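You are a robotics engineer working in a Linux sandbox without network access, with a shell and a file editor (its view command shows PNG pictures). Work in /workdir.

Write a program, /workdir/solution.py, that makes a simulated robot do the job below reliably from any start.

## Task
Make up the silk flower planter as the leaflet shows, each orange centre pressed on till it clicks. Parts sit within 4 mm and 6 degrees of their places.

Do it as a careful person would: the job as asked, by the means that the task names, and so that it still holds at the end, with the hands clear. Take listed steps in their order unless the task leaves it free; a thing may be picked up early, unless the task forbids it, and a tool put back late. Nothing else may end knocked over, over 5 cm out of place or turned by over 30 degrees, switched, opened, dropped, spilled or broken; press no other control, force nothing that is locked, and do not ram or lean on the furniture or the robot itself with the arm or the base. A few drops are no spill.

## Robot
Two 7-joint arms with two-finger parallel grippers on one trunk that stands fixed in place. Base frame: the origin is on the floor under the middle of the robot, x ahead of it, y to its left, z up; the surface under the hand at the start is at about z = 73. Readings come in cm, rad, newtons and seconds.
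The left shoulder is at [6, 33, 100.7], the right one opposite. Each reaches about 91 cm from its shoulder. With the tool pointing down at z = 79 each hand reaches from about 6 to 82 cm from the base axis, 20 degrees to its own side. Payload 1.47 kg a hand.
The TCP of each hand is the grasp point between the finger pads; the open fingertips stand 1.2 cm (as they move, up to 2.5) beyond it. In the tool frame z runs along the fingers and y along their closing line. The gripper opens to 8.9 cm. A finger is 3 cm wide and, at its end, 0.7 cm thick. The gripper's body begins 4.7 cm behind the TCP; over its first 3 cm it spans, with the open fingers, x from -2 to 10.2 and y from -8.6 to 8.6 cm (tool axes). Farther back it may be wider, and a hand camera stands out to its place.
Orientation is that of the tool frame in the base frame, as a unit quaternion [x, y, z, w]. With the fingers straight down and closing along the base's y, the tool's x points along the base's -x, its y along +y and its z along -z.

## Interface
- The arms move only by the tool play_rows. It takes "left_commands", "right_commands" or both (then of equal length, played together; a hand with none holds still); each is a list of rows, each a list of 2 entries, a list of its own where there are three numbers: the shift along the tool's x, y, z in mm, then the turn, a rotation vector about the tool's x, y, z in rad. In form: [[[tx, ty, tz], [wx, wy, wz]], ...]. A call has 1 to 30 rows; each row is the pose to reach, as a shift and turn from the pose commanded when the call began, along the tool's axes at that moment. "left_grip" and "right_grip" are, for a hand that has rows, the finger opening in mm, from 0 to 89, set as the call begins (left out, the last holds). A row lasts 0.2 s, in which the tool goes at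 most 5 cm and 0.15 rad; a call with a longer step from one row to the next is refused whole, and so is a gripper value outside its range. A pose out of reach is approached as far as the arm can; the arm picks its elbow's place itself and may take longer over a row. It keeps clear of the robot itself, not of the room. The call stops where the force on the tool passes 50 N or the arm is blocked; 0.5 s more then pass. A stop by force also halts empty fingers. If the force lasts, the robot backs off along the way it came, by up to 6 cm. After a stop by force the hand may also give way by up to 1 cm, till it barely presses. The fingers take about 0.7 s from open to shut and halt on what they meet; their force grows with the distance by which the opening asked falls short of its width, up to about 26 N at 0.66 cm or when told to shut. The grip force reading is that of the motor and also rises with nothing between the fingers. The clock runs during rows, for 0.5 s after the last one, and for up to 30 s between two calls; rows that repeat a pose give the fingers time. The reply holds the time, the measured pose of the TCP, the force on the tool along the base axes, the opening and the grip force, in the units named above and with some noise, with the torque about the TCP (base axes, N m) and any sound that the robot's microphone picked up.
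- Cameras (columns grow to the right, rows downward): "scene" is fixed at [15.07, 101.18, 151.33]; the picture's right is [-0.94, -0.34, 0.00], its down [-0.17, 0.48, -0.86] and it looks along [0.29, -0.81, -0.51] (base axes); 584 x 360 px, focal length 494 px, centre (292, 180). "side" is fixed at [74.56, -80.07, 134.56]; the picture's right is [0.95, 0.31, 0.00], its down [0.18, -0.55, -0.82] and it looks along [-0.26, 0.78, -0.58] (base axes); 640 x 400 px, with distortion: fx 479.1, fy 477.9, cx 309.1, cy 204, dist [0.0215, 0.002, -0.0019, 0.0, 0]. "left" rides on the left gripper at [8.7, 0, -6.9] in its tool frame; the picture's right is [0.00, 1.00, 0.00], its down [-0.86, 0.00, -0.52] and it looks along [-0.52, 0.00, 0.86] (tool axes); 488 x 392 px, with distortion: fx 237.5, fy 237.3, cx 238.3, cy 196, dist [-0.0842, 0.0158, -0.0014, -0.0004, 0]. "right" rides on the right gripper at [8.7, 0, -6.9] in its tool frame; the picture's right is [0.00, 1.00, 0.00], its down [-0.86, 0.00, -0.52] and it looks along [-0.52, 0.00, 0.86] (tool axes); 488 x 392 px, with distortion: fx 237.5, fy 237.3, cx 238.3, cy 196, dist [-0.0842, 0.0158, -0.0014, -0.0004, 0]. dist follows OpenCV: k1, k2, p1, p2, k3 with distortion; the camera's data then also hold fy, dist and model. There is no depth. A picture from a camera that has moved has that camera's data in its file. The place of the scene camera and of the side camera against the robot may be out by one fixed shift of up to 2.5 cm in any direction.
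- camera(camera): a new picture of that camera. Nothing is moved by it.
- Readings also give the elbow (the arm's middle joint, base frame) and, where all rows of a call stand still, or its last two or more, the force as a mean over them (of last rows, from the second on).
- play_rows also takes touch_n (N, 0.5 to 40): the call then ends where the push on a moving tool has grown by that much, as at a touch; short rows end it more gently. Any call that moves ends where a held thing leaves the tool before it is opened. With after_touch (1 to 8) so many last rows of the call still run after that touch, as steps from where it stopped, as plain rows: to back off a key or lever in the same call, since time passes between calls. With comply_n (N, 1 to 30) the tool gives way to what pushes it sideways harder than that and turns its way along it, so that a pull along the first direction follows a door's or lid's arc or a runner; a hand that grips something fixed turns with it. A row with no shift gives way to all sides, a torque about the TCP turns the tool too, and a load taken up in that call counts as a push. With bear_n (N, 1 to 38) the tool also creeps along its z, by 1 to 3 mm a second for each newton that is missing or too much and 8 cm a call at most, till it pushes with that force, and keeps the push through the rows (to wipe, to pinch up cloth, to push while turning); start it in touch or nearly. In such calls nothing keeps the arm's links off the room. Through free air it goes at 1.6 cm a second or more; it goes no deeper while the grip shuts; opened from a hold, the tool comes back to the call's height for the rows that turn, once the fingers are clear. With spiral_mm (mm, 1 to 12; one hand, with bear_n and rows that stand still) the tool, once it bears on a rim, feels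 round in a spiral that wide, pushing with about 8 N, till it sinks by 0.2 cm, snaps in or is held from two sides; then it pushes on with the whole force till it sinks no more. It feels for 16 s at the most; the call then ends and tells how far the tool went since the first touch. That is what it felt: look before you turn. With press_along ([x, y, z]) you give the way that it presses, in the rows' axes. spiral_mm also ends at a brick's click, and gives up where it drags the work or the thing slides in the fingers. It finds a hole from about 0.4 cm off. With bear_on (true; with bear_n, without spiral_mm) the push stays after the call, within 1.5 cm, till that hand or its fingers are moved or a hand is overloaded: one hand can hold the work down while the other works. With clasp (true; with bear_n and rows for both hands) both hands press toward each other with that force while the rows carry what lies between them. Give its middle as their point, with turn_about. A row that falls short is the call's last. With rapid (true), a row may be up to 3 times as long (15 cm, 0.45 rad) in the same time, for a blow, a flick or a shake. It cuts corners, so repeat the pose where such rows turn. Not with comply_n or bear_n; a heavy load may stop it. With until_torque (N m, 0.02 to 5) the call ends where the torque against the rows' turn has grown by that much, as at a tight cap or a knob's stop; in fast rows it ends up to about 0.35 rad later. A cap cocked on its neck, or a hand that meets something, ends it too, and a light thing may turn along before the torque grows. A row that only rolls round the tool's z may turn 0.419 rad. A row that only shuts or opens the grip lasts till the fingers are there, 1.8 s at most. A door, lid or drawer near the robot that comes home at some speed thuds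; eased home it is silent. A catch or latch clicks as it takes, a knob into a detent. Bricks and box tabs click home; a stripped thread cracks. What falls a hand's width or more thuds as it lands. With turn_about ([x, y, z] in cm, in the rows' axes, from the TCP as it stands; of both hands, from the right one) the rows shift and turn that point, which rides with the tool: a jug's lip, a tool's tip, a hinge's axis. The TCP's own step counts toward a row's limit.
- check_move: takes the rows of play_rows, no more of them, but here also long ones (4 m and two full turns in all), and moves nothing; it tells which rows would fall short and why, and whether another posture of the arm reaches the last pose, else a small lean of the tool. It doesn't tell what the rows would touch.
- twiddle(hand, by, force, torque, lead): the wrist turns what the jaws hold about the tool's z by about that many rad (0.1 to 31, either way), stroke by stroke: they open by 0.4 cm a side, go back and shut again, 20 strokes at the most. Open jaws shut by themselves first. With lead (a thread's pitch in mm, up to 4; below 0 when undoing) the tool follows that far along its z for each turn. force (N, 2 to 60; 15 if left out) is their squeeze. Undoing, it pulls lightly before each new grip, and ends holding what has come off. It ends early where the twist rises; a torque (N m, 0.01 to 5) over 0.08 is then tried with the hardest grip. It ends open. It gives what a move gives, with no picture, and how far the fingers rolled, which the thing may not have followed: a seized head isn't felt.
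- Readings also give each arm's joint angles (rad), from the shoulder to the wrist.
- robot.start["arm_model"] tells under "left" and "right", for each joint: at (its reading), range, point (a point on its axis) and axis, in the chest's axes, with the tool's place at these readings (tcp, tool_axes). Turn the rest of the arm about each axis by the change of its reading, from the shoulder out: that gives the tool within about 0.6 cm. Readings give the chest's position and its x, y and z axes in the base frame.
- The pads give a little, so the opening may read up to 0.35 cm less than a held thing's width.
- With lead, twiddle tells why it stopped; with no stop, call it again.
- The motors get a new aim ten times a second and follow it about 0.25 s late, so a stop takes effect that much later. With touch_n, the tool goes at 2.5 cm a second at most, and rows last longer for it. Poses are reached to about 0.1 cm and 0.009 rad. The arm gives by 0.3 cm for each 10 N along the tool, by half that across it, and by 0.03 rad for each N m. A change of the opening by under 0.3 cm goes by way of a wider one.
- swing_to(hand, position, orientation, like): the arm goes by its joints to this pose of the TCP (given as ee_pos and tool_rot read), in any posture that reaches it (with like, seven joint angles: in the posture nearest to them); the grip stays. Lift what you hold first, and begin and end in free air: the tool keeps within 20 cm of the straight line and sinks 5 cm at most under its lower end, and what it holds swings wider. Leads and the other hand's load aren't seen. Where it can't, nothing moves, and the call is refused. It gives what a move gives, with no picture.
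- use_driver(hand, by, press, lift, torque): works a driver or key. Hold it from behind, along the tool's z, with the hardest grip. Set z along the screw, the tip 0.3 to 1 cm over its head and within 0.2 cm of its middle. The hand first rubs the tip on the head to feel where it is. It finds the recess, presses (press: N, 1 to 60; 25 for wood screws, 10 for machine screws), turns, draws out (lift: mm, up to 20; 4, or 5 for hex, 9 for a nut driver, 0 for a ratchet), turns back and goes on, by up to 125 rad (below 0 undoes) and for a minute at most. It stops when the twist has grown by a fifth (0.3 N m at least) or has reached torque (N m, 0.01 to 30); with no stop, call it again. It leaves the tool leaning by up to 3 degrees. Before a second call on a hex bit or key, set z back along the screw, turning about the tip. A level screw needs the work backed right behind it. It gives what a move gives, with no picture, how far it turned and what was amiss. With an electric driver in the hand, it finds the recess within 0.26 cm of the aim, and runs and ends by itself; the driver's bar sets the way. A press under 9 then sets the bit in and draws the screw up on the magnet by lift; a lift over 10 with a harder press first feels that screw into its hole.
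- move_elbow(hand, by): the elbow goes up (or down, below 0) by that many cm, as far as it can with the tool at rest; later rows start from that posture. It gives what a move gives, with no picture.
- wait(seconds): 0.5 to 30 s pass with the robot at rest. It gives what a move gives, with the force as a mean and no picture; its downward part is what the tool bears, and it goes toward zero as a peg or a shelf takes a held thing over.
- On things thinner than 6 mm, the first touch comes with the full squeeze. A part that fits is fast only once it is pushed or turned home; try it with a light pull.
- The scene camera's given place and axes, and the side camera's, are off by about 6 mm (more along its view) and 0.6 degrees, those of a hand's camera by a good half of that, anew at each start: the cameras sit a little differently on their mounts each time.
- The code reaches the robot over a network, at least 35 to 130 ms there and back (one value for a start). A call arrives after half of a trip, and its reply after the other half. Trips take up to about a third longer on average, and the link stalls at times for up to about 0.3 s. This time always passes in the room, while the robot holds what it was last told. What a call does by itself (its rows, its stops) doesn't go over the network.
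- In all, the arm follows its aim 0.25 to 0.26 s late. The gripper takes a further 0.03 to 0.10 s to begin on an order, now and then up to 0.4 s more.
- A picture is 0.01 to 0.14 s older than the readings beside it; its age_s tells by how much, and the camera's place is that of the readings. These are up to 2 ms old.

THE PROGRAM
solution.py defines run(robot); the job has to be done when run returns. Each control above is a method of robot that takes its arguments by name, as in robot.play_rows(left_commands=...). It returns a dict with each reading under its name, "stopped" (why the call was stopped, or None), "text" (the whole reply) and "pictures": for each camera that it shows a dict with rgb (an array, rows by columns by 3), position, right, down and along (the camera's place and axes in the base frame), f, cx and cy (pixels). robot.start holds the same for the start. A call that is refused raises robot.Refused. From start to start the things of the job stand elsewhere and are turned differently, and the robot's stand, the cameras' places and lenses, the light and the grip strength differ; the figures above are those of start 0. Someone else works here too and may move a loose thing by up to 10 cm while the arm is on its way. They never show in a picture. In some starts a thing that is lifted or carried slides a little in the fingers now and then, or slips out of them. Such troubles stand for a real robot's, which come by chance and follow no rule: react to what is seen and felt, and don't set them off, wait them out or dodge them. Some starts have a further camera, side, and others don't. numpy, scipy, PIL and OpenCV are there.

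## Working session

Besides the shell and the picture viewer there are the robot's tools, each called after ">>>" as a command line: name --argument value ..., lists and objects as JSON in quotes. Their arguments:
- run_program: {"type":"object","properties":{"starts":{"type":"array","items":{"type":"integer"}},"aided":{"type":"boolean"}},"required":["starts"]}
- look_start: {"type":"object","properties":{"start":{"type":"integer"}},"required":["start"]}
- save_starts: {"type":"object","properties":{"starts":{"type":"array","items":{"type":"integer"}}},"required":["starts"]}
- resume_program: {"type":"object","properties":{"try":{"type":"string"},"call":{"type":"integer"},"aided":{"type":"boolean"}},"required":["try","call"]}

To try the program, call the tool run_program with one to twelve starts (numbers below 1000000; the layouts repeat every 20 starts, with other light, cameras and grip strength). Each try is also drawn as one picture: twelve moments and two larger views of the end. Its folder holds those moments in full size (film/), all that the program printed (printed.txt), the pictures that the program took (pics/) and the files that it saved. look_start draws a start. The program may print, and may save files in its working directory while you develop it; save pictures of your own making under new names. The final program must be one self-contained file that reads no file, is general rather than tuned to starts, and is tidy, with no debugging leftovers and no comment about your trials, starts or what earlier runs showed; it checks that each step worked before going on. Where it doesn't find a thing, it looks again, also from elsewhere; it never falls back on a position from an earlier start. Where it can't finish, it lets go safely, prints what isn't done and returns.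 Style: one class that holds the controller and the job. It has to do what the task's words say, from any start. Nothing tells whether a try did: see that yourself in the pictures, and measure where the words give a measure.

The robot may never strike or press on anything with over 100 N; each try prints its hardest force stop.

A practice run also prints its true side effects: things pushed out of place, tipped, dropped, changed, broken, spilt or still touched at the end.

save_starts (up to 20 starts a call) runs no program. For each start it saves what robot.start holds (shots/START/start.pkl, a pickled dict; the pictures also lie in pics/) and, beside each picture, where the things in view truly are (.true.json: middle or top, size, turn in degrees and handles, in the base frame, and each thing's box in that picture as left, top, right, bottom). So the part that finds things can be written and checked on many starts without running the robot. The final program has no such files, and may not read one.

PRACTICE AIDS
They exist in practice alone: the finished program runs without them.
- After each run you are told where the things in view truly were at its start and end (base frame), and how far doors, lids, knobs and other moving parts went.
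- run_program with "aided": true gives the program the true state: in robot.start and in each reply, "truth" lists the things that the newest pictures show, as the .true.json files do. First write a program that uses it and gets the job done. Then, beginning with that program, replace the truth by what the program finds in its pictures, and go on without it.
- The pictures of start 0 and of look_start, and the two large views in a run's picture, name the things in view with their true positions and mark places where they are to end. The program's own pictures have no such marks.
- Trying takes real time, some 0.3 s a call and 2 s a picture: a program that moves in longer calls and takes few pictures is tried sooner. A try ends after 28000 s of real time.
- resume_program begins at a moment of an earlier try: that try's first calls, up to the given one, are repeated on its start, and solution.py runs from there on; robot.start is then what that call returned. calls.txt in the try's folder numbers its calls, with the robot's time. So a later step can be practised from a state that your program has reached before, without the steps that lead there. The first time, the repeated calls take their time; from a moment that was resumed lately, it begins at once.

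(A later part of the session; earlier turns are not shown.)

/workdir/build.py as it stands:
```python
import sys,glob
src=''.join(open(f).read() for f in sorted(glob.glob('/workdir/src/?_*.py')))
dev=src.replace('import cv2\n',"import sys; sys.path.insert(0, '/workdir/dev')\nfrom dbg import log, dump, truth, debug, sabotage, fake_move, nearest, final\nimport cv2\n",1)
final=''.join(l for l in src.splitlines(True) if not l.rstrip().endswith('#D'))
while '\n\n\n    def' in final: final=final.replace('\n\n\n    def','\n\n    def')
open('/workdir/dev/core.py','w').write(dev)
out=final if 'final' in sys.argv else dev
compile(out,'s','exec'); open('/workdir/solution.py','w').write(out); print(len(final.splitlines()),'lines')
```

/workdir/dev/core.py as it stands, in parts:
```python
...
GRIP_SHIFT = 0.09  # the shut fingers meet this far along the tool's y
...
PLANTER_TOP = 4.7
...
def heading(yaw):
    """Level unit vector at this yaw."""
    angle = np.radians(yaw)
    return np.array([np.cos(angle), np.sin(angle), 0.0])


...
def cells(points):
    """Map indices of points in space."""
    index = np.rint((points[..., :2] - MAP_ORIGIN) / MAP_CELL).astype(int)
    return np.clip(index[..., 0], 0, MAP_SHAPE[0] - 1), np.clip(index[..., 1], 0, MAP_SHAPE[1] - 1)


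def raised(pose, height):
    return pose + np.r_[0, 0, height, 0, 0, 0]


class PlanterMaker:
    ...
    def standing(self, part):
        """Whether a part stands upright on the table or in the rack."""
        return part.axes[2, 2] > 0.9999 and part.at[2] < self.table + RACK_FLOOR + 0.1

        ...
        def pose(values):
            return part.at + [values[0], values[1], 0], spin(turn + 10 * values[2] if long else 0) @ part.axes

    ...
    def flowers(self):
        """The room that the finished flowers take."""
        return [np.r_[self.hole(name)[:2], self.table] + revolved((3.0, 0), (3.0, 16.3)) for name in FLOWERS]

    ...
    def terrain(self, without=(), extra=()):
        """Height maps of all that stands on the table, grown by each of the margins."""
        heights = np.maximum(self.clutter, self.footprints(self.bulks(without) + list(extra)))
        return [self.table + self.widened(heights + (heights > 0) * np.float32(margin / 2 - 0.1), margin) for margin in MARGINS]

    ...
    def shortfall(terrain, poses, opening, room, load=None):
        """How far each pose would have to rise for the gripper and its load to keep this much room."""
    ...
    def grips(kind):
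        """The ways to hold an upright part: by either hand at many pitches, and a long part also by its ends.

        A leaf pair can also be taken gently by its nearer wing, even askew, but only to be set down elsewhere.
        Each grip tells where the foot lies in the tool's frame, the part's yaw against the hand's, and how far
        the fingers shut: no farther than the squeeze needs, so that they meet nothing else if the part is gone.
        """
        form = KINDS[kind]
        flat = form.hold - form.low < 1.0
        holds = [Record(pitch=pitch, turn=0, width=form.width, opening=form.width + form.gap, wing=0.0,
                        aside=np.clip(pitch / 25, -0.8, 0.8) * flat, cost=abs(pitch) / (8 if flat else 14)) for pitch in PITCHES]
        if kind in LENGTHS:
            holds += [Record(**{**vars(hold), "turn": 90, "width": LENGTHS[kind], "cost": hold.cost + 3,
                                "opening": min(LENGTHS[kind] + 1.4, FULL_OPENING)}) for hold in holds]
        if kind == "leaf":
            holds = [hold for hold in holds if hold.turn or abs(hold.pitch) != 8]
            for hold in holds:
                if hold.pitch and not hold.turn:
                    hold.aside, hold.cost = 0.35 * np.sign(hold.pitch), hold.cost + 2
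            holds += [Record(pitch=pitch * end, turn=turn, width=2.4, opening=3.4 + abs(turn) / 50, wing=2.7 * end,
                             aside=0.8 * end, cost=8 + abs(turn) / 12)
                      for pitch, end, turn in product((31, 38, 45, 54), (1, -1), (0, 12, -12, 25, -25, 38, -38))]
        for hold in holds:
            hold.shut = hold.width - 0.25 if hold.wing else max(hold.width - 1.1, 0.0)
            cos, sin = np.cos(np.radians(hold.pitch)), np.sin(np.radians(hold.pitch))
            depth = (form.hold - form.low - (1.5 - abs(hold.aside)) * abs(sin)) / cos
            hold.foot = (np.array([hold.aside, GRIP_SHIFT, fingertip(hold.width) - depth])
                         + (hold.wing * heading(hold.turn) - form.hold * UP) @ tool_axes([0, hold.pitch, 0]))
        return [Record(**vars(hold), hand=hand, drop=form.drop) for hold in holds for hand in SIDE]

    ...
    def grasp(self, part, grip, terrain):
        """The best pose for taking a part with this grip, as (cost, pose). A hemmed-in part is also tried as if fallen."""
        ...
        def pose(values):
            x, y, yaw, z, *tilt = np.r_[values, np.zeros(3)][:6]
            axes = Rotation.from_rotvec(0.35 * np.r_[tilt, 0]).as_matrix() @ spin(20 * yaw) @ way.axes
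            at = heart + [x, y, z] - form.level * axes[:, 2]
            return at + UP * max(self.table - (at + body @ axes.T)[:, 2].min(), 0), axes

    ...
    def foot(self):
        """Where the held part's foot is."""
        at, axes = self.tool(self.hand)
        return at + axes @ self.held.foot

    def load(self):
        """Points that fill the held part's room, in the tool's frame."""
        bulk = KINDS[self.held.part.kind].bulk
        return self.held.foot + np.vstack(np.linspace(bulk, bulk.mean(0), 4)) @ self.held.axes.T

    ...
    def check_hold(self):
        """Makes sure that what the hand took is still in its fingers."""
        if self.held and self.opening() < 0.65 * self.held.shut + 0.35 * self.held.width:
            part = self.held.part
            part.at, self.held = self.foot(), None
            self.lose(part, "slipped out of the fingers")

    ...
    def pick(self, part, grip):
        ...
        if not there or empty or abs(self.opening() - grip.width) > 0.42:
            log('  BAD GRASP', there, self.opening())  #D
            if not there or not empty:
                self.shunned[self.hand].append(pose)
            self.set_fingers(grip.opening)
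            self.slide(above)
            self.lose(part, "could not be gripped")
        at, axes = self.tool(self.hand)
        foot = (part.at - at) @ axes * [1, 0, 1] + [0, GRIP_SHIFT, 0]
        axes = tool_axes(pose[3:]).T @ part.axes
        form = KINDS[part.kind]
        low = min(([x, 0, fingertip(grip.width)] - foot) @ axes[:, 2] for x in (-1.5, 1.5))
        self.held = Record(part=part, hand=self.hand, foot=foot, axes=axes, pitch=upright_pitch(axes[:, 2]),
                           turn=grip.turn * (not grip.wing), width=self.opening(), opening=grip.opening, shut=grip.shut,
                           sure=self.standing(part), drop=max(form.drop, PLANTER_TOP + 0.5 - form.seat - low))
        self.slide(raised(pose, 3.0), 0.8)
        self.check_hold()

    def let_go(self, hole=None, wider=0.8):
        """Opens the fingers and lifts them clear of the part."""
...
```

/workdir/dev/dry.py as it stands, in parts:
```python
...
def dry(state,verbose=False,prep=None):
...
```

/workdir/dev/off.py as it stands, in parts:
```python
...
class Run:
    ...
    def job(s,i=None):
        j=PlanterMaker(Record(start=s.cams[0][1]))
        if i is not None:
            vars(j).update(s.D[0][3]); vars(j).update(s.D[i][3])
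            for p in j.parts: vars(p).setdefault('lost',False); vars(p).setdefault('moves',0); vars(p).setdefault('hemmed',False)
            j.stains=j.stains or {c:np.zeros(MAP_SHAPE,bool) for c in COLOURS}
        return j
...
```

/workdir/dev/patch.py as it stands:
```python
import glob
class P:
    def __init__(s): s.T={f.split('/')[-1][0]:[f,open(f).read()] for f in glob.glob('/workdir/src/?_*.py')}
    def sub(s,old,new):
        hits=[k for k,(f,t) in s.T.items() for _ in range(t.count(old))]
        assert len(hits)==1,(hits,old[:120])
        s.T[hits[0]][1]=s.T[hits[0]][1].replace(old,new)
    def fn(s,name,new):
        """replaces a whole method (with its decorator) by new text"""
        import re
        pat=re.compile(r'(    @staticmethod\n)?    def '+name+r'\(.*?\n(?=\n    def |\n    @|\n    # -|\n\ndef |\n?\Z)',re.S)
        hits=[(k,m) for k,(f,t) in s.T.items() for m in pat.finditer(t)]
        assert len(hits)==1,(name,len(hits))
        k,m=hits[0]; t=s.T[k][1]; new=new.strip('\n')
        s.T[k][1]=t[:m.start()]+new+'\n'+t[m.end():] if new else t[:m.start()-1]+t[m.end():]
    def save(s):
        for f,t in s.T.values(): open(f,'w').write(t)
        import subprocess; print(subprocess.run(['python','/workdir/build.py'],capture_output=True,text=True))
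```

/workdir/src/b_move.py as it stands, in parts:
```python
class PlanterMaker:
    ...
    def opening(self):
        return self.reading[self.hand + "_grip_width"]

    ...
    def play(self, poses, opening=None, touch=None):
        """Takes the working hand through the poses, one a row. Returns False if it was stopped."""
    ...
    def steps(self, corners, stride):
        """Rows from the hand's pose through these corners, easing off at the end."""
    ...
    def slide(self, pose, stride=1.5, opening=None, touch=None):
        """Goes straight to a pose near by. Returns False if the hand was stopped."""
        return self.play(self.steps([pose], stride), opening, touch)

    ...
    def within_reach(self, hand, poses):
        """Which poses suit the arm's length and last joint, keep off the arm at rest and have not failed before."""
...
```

```bash
cd /workdir && cat > tmp/p70.py <<'EOF'
import sys; sys.path.insert(0,'/workdir/dev')
from patch import P
p=P()
p.sub('''        foot = (part.at - at) @ axes * [1, 0, 1] + [0, GRIP_SHIFT, 0]
''','''        foot = (part.at - at) @ axes
        foot[1] = foot[1] if grip.wing else GRIP_SHIFT
''')
p.sub('''                           turn=grip.turn * (not grip.wing), width=self.opening(), opening=grip.opening, shut=grip.shut,
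                           sure=self.standing(part), drop=max(form.drop, PLANTER_TOP + 0.5 - form.seat - low))
        self.slide(raised(pose, 3.0), 0.8)
        self.check_hold()
''','''                           turn=grip.turn, width=self.opening(), opening=grip.opening, shut=grip.shut,
                           sure=self.standing(part), drop=max(form.drop, PLANTER_TOP + 0.5 - form.seat - low))
        if not (grip.wing and self.draw_out()):
            self.slide(raised(pose, 3.0), 0.8)
            self.check_hold()

    def draw_out(self):
        """Draws a leaf pair by its wing along the table to where its hub can be gripped. Returns whether there is such a way."""
        part, start = self.held.part, raised(self.pose[self.hand], 0.2)
        now, later = self.terrain(), self.terrain(extra=self.flowers())
        grips = [grip for grip in self.grips(part.kind) if not grip.wing]
        options = []
        for distance, yaw in product((4, 6, 8, 11, 14), range(0, 360, 15)):
            shift = distance * heading(yaw)
            way = np.linspace(start, start + np.r_[shift, 0, 0, 0], 2 * distance + 1)[2:]
            there = Record(**{**vars(part), "at": part.at + shift})
            if (self.bare[cells(there.at)] and self.within_reach(self.hand, raised(way, 2.0)).all()
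                    and self.shortfall(now, way, self.held.width + 0.8, 0, self.load()).max() <= 0):
                options.append((min(self.grasp(there, grip, later)[0] for grip in grips) + distance / 4, way[-1]))
        cost, end = min(options, key=lambda option: option[0], default=(np.inf, None))
        log('  DRAW', len(options), round(cost, 1), None if end is None else (end - start)[:2].round(1))  #D
        if not np.isfinite(cost):
            return False
        self.play(self.steps([start, end], 0.45), touch=3)
        self.check_hold()
        self.let_go()
        part.moves += 1
        return True
''')
p.sub('''A leaf pair can also be taken gently by its nearer wing, even askew, but only to be set down elsewhere.''',
'''A leaf pair can also be taken gently by its nearer wing, even askew, but only to bring it into the open.''')
p.save()
EOF
python tmp/p70.py && python build.py && python dev/lint.py; sed -n 1,93p src/b_move.py; grep -n "def within_reach" -A12 src/b_move.py; grep -n "self.bare" src/*
```

```text
CompletedProcess(args=['python', '/workdir/build.py'], returncode=0, stdout='1642 lines\n', stderr='')
1642 lines
undefined self. set() unused methods set()
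undefined names set() unused set()
long lines []
class PlanterMaker:
    """Drives the arms, reads the hand cameras and does the job."""

    def __init__(self, robot):
        self.robot = robot
        self.reading = robot.start
        self.mounts = {hand: np.zeros(6) for hand in SIDE}
        self.offsets = {hand: np.zeros(3) for hand in SIDE}
        self.wood = {}
        self.table = TABLE_Z
        self.planter = self.rack = self.clutter = self.bare = None
        self.stains = {}
        self.parts = []
        self.shunned = {hand: [] for hand in SIDE}
        self.held = None
        self.heard = ""
        self.hand = "right"
        self.aim, self.pose = {}, {}
        for hand in SIDE:
            self.aim[hand] = at, axes = self.tool(hand)
            self.pose[hand] = np.r_[at, tool_angles(axes)]

    # ---------------------------------------------------------------- moving

    def tool(self, hand):
        """The measured place and axes of a hand's TCP."""
        return (np.array(self.reading[hand + "_ee_pos"]) - self.offsets[hand],
                Rotation.from_quat(self.reading[hand + "_tool_rot"]).as_matrix())

    def opening(self):
        return self.reading[self.hand + "_grip_width"]

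    def rows(self, poses):
        """The poses as shifts and turns from the commanded pose; the turn grows on past a half turn."""
        at, axes = self.aim[self.hand]
        rows, last = [], np.zeros(3)
        for pose in poses:
            turn = Rotation.from_matrix(axes.T @ tool_axes(pose[3:])).as_rotvec()
            other = turn * (1 - 2 * np.pi / max(np.linalg.norm(turn), 1e-6))
            last = other if np.linalg.norm(other - last) < np.linalg.norm(turn - last) else turn
            rows.append([(10 * (pose[:3] - at) @ axes).tolist(), last.tolist()])
        return rows

    def play(self, poses, opening=None, touch=None):
        """Takes the working hand through the poses, one a row. Returns False if it was stopped."""
        hand = self.hand
        while len(poses):
            count = 30 if np.ptp(np.vstack([self.pose[hand], poses[:30]])[:, 3:], axis=0).sum() < 160 else 20
            chunk, poses = poses[:count], poses[count:]
            order = {hand + "_commands": self.rows(chunk)}
            if opening is not None:
                order[hand + "_grip"] = 10 * float(opening)
            if touch:
                order["touch_n"] = touch
            self.reading = self.robot.play_rows(**order)
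            self.heard += str(self.reading.get("heard") or "")
            at, axes = self.tool(hand)
            if self.reading["stopped"] or not poses.size and np.linalg.norm(at - chunk[-1][:3]) > 1.0:
                pose = self.nearest_on(np.vstack([self.pose[hand], chunk]), at, axes)
                on_course = np.linalg.norm(pose[:3] - at) < 0.4
                self.pose[hand] = pose if on_course else np.r_[at, pose[3:]]
                self.aim[hand] = (pose[:3], tool_axes(pose[3:])) if on_course else (at, axes)
                return False
            self.pose[hand] = chunk[-1]
            self.aim[hand] = chunk[-1][:3], tool_axes(chunk[-1][3:])
        if not touch:
            self.trim_aim()
        return True

    def trim_aim(self):
        """Takes up some of the drift between the pose thought to be commanded and the readings."""
        (at, axes), (aim_at, aim_axes) = self.tool(self.hand), self.aim[self.hand]
        turn = Rotation.from_matrix(axes @ aim_axes.T).as_rotvec()
        self.aim[self.hand] = aim_at + 0.65 * (at - aim_at), Rotation.from_rotvec(0.3 * turn).as_matrix() @ aim_axes

    @staticmethod
    def nearest_on(course, at, axes):
        """The pose on a course of poses that is nearest to this place and these axes."""
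        poses = np.vstack([np.linspace(a, b, 25) for a, b in zip(course, course[1:])])
        turned = np.linalg.norm(tool_axes(poses[:, 3:]) - axes, axis=(1, 2))
        return poses[np.argmin(np.linalg.norm(poses[:, :3] - at, axis=1) + 3 * turned)]

    def steps(self, corners, stride):
        """Rows from the hand's pose through these corners, easing off at the end."""
        poses = [self.pose[self.hand]]
        for corner in corners:
            change = corner - poses[-1]
            count = np.ceil(max(np.linalg.norm(change[:3]) / stride, np.linalg.norm(change[3:]) / 7.5) - 1e-6)
            poses += list(np.linspace(poses[-1], corner, int(count) + 1)[1:])
        if len(poses) > 1 and stride > 0.5:
            poses.insert(-1, 0.25 * poses[-2] + 0.75 * poses[-1])
        return np.array(poses[1:] + poses[-1:])

193:    def within_reach(self, hand, poses):
194-        """Which poses suit the arm's length and last joint, keep off the arm at rest and have not failed before."""
195-        stretch = self.stretch(hand, poses)
196-        outward = poses[:, :2] - SHOULDER[hand][:2]
197-        forearm = np.c_[outward, -0.9 * np.linalg.norm(outward, axis=1)]
198-        twist = bearing(np.einsum("ni,nij->nj", forearm, tool_axes(poses[:, 3:])))
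199-        able = (stretch < REACH) & (stretch > NEAREST) & (abs(twist) < 165)
200-        for shunned in self.shunned[hand]:
201-            able &= np.linalg.norm((poses - shunned) * [1, 1, 0, 0.15, 0.15, 0.15], axis=1) > 2.5
202-        return able & (SIDE[hand] * poses[:, 1] > -np.interp(poses[:, 0], [30, 50], [16, 30]))
203-
src/b_move.py:11:        self.planter = self.rack = self.clutter = self.bare = None
src/d_survey.py:97:        self.bare = (seen | known) & ~before_edge
src/g_hand.py:104:            if (self.bare[cells(there.at)] and self.within_reach(self.hand, raised(way, 2.0)).all()
src/g_hand.py:150:        room = ndimage.distance_transform_edt(self.bare & (terrain[0] <= self.table + 0.01)) * MAP_CELL
```

```bash
cd /workdir && export OMP_NUM_THREADS=1 OPENBLAS_NUM_THREADS=1; cat > tmp/t62.py <<'EOF'
import sys; sys.path.insert(0,'/workdir/dev')
from dry import *
import dry as D
for name in sys.argv[1:]:
    r=Run(name); state=vars(r.job(0)); print(name)
    import io,contextlib
    b=io.StringIO()
    with contextlib.redirect_stdout(b): D.dry(state,True)
    L=b.getvalue().split('\n')
    for i,l in enumerate(L):
        if 'DRAW' in l: print('\n'.join(x[:150] for x in L[max(i-4,0):i+6] if 'PLAN' in x or 'DRAW' in x or 'grasp' in x or 'set down' in x or 'MISHAP' in x))
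    print(L[-3][:100]); print(L[-2][:300])
EOF
(python tmp/t62.py 027_start1549 027_start1570 025_start1409 > tmp/o1.txt 2>&1 &  python tmp/t62.py 027_start1626 027_start1607 021_start886 > tmp/o2.txt 2>&1; wait); cat tmp/o1.txt tmp/o2.txt
```

```text
027_start1549
PLAN leaf [] [81.5 25.2 72.9] left -38 38
  grasp [ 78.3  25.2  76.  150.2 -38.    0. ] 15.5
  DRAW 39 3.6 [-14.   0.]
PLAN leaf ['pink'] [67.5 25.2 72.9] left 0 0
  grasp [67.5 25.1 75.6  8.2  0.   0. ] 0.1
The planter is made up.
   bow:r0 ste:r8 ste:l8 ste:l8 lea:r0 lea:l24T* lea:r0 lea:l-38W38* lea:l0 cal:r0 cal:l0 cal:l0 lar:r8 lar:r-8 lar:r0 sma:r0 sma:r0 sma:r0 cen:l0 cen:r0 cen:r0 90 s 25 62.5
027_start1570
PLAN leaf [] [76.4 20.4 73. ] left -31 0
  grasp [ 73.3  20.5  76.1 178.2 -31.    0. ] 12.6
  DRAW 4 7.6 [4.2 4.2]
PLAN leaf ['pink'] [80.6 24.6 73. ] left -16 0
  grasp [ 80.4  24.7  76.  178.2 -16.    0. ] 6.1
The planter is made up.
   bow:r0 ste:r8 ste:r8 ste:r8 lea:r0 lea:r0 lea:l-31* lea:l-16 cal:r0 cal:r0 cal:r0 lar:r24 lar:r0 lar:r0 sma:r-16 sma:r0 sma:r0 cen:r0 cen:r0 cen:r0 75 s 24 64.4
025_start1409
PLAN leaf [] [81.4 25.2 73. ] left -45 38
  grasp [ 77.9  25.4  76.  149.7 -45.    0. ] 15.5
  DRAW 28 3.6 [-14.   0.]
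PLAN leaf ['pink'] [67.4 25.2 73. ] left 0 0
  grasp [67.4 25.1 75.7  7.7  0.   0. ] 0.1
The planter is made up.
   bow:r0 ste:r8 ste:l8 ste:l8 lea:r0 lea:l24T* lea:r0 lea:l-45W38* lea:l0 cal:r0 cal:l0 cal:l8 lar:r8 lar:r-8 lar:r0 sma:r0 sma:r0 sma:r0 cen:l0 cen:r0 cen:r0 83 s 25 62.5
027_start1626
PLAN leaf [] [64.7 25.5 73. ] left -45 12
  grasp [ 64.9  29.1  76.   78.6 -45.    0. ] 9.4
  DRAW 1 5.0 [1.  3.9]
PLAN leaf ['pink'] [65.7 29.4 73. ] left 0 0
  grasp [65.8 29.4 75.6 90.6  0.   0. ] 4.0
The planter is made up.
   lar:r0* cen:l0* bow:l0T ste:l8 ste:l8 ste:l0 lea:l0 lea:l16T* lea:r0 lea:l-45W12* lea:l0 cal:l0 cal:r0 cal:l-8 lar:r0 lar:r0 lar:r0 sma:l0 sma:r0 sma:r0 cen:r0 cen:l0 cen:l0 80 s 22 64.1
027_start1607
The planter is made up.
   bow:l0 ste:l16 ste:l8 ste:l0 lea:l0 lea:l-31 lea:l16T* lea:r0 cal:l0 cal:r0 cal:l8 lar:r-16 lar:r0 lar:r0 sma:r0 sma:l0 sma:r0 cen:l0 cen:r0 cen:r24 55 s 28 63.9
021_start886
PLAN leaf [] [64.8 25.5 73.1] left -45 12
  grasp [ 65.   29.1  76.1  78.7 -45.    0. ] 9.4
  DRAW 1 5.0 [1.  3.9]
PLAN leaf ['pink'] [65.8 29.4 73.1] left 0 0
  grasp [65.9 29.4 75.8 90.7  0.   0. ] 4.0
The planter is made up.
   lar:r8* cen:l0* bow:l0T ste:l8 ste:l8 ste:l0 lea:l0 lea:l16T* lea:r0 lea:l-45W12* lea:l0 cal:l0 cal:l0 cal:l-8 lar:r0 lar:r0 lar:r0 sma:l0 sma:r0 sma:r0 cen:r0 cen:r0 cen:r0 72 s 22 64.2
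```

```bash
cd /workdir && cat > tmp/p71.py <<'EOF'
import sys; sys.path.insert(0,'/workdir/dev')
from patch import P
p=P()
p.sub('''"""Draws a leaf pair by its wing along the table to where its hub can be gripped. Returns whether there is such a way."""''',
'''"""Draws a leaf pair by its wing along the table to where its hub is easy to grip. Returns whether there is a way."""''')
p.sub('''                options.append((min(self.grasp(there, grip, later)[0] for grip in grips) + distance / 4, way[-1]))
        cost, end = min(options, key=lambda option: option[0], default=(np.inf, None))
        log('  DRAW', len(options), round(cost, 1), None if end is None else (end - start)[:2].round(1))  #D
        if not np.isfinite(cost):
            return False
''','''                options.append((min(self.grasp(there, grip, later)[0] for grip in grips) + distance / 10, way[-1]))
        cost, end = min(options, key=lambda option: option[0], default=(np.inf, None))
        log('  DRAW', len(options), round(cost, 1), None if end is None else (end - start)[:2].round(1))  #D
        if cost > 4:
            return False
''')
p.save()
EOF
python tmp/p71.py && python build.py && python dev/lint.py; export OMP_NUM_THREADS=1 OPENBLAS_NUM_THREADS=1; (python tmp/t62.py 027_start1549 > tmp/o1.txt 2>&1 &  python tmp/t62.py 027_start1626  > tmp/o2.txt 2>&1; wait); cat tmp/o1.txt tmp/o2.txt | cut -c1-200
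```

```text
CompletedProcess(args=['python', '/workdir/build.py'], returncode=0, stdout='1642 lines\n', stderr='')
1642 lines
undefined self. set() unused methods set()
undefined names set() unused set()
long lines []
027_start1549
PLAN leaf [] [81.5 25.2 72.9] left -38 38
  grasp [ 78.3  25.2  76.  150.2 -38.    0. ] 15.5
  DRAW 39 1.5 [-14.   0.]
PLAN leaf ['pink'] [67.5 25.2 72.9] left 0 0
  grasp [67.5 25.1 75.6  8.2  0.   0. ] 0.1
The planter is made up.
   bow:r0 ste:r8 ste:l8 ste:l8 lea:r0 lea:l24T* lea:r0 lea:l-38W38* lea:l0 cal:r0 cal:l0 cal:l0 lar:r8 lar:r-8 lar:r0 sma:r0 sma:r0 sma:r0 cen:l0 cen:r0 cen:r0 75 s 25 62.5
027_start1626
PLAN leaf [] [64.7 25.5 73. ] left -45 12
  grasp [ 64.9  29.1  76.   78.6 -45.    0. ] 9.4
  DRAW 1 4.4 [1.  3.9]
  set down [ 33.2  17.1  76.1  80.  -45.    0. ] part pitch -45 rise 0
PLAN leaf ['pink'] [33.  13.5 73. ] left 0 0
  grasp [33.1 13.5 75.6 92.   0.   0. ] 0.5
The planter is made up.
   lar:r0* cen:l0* bow:l0T ste:l8 ste:l8 ste:l0 lea:l0 lea:l16T* lea:r0 lea:l-45W12* lea:l0 cal:l0 cal:r0 cal:l-8 lar:r0 lar:r0 lar:r0 sma:l0 sma:r0 sma:r0 cen:r0 cen:l0 cen:l0 67 s 21 64.1
```

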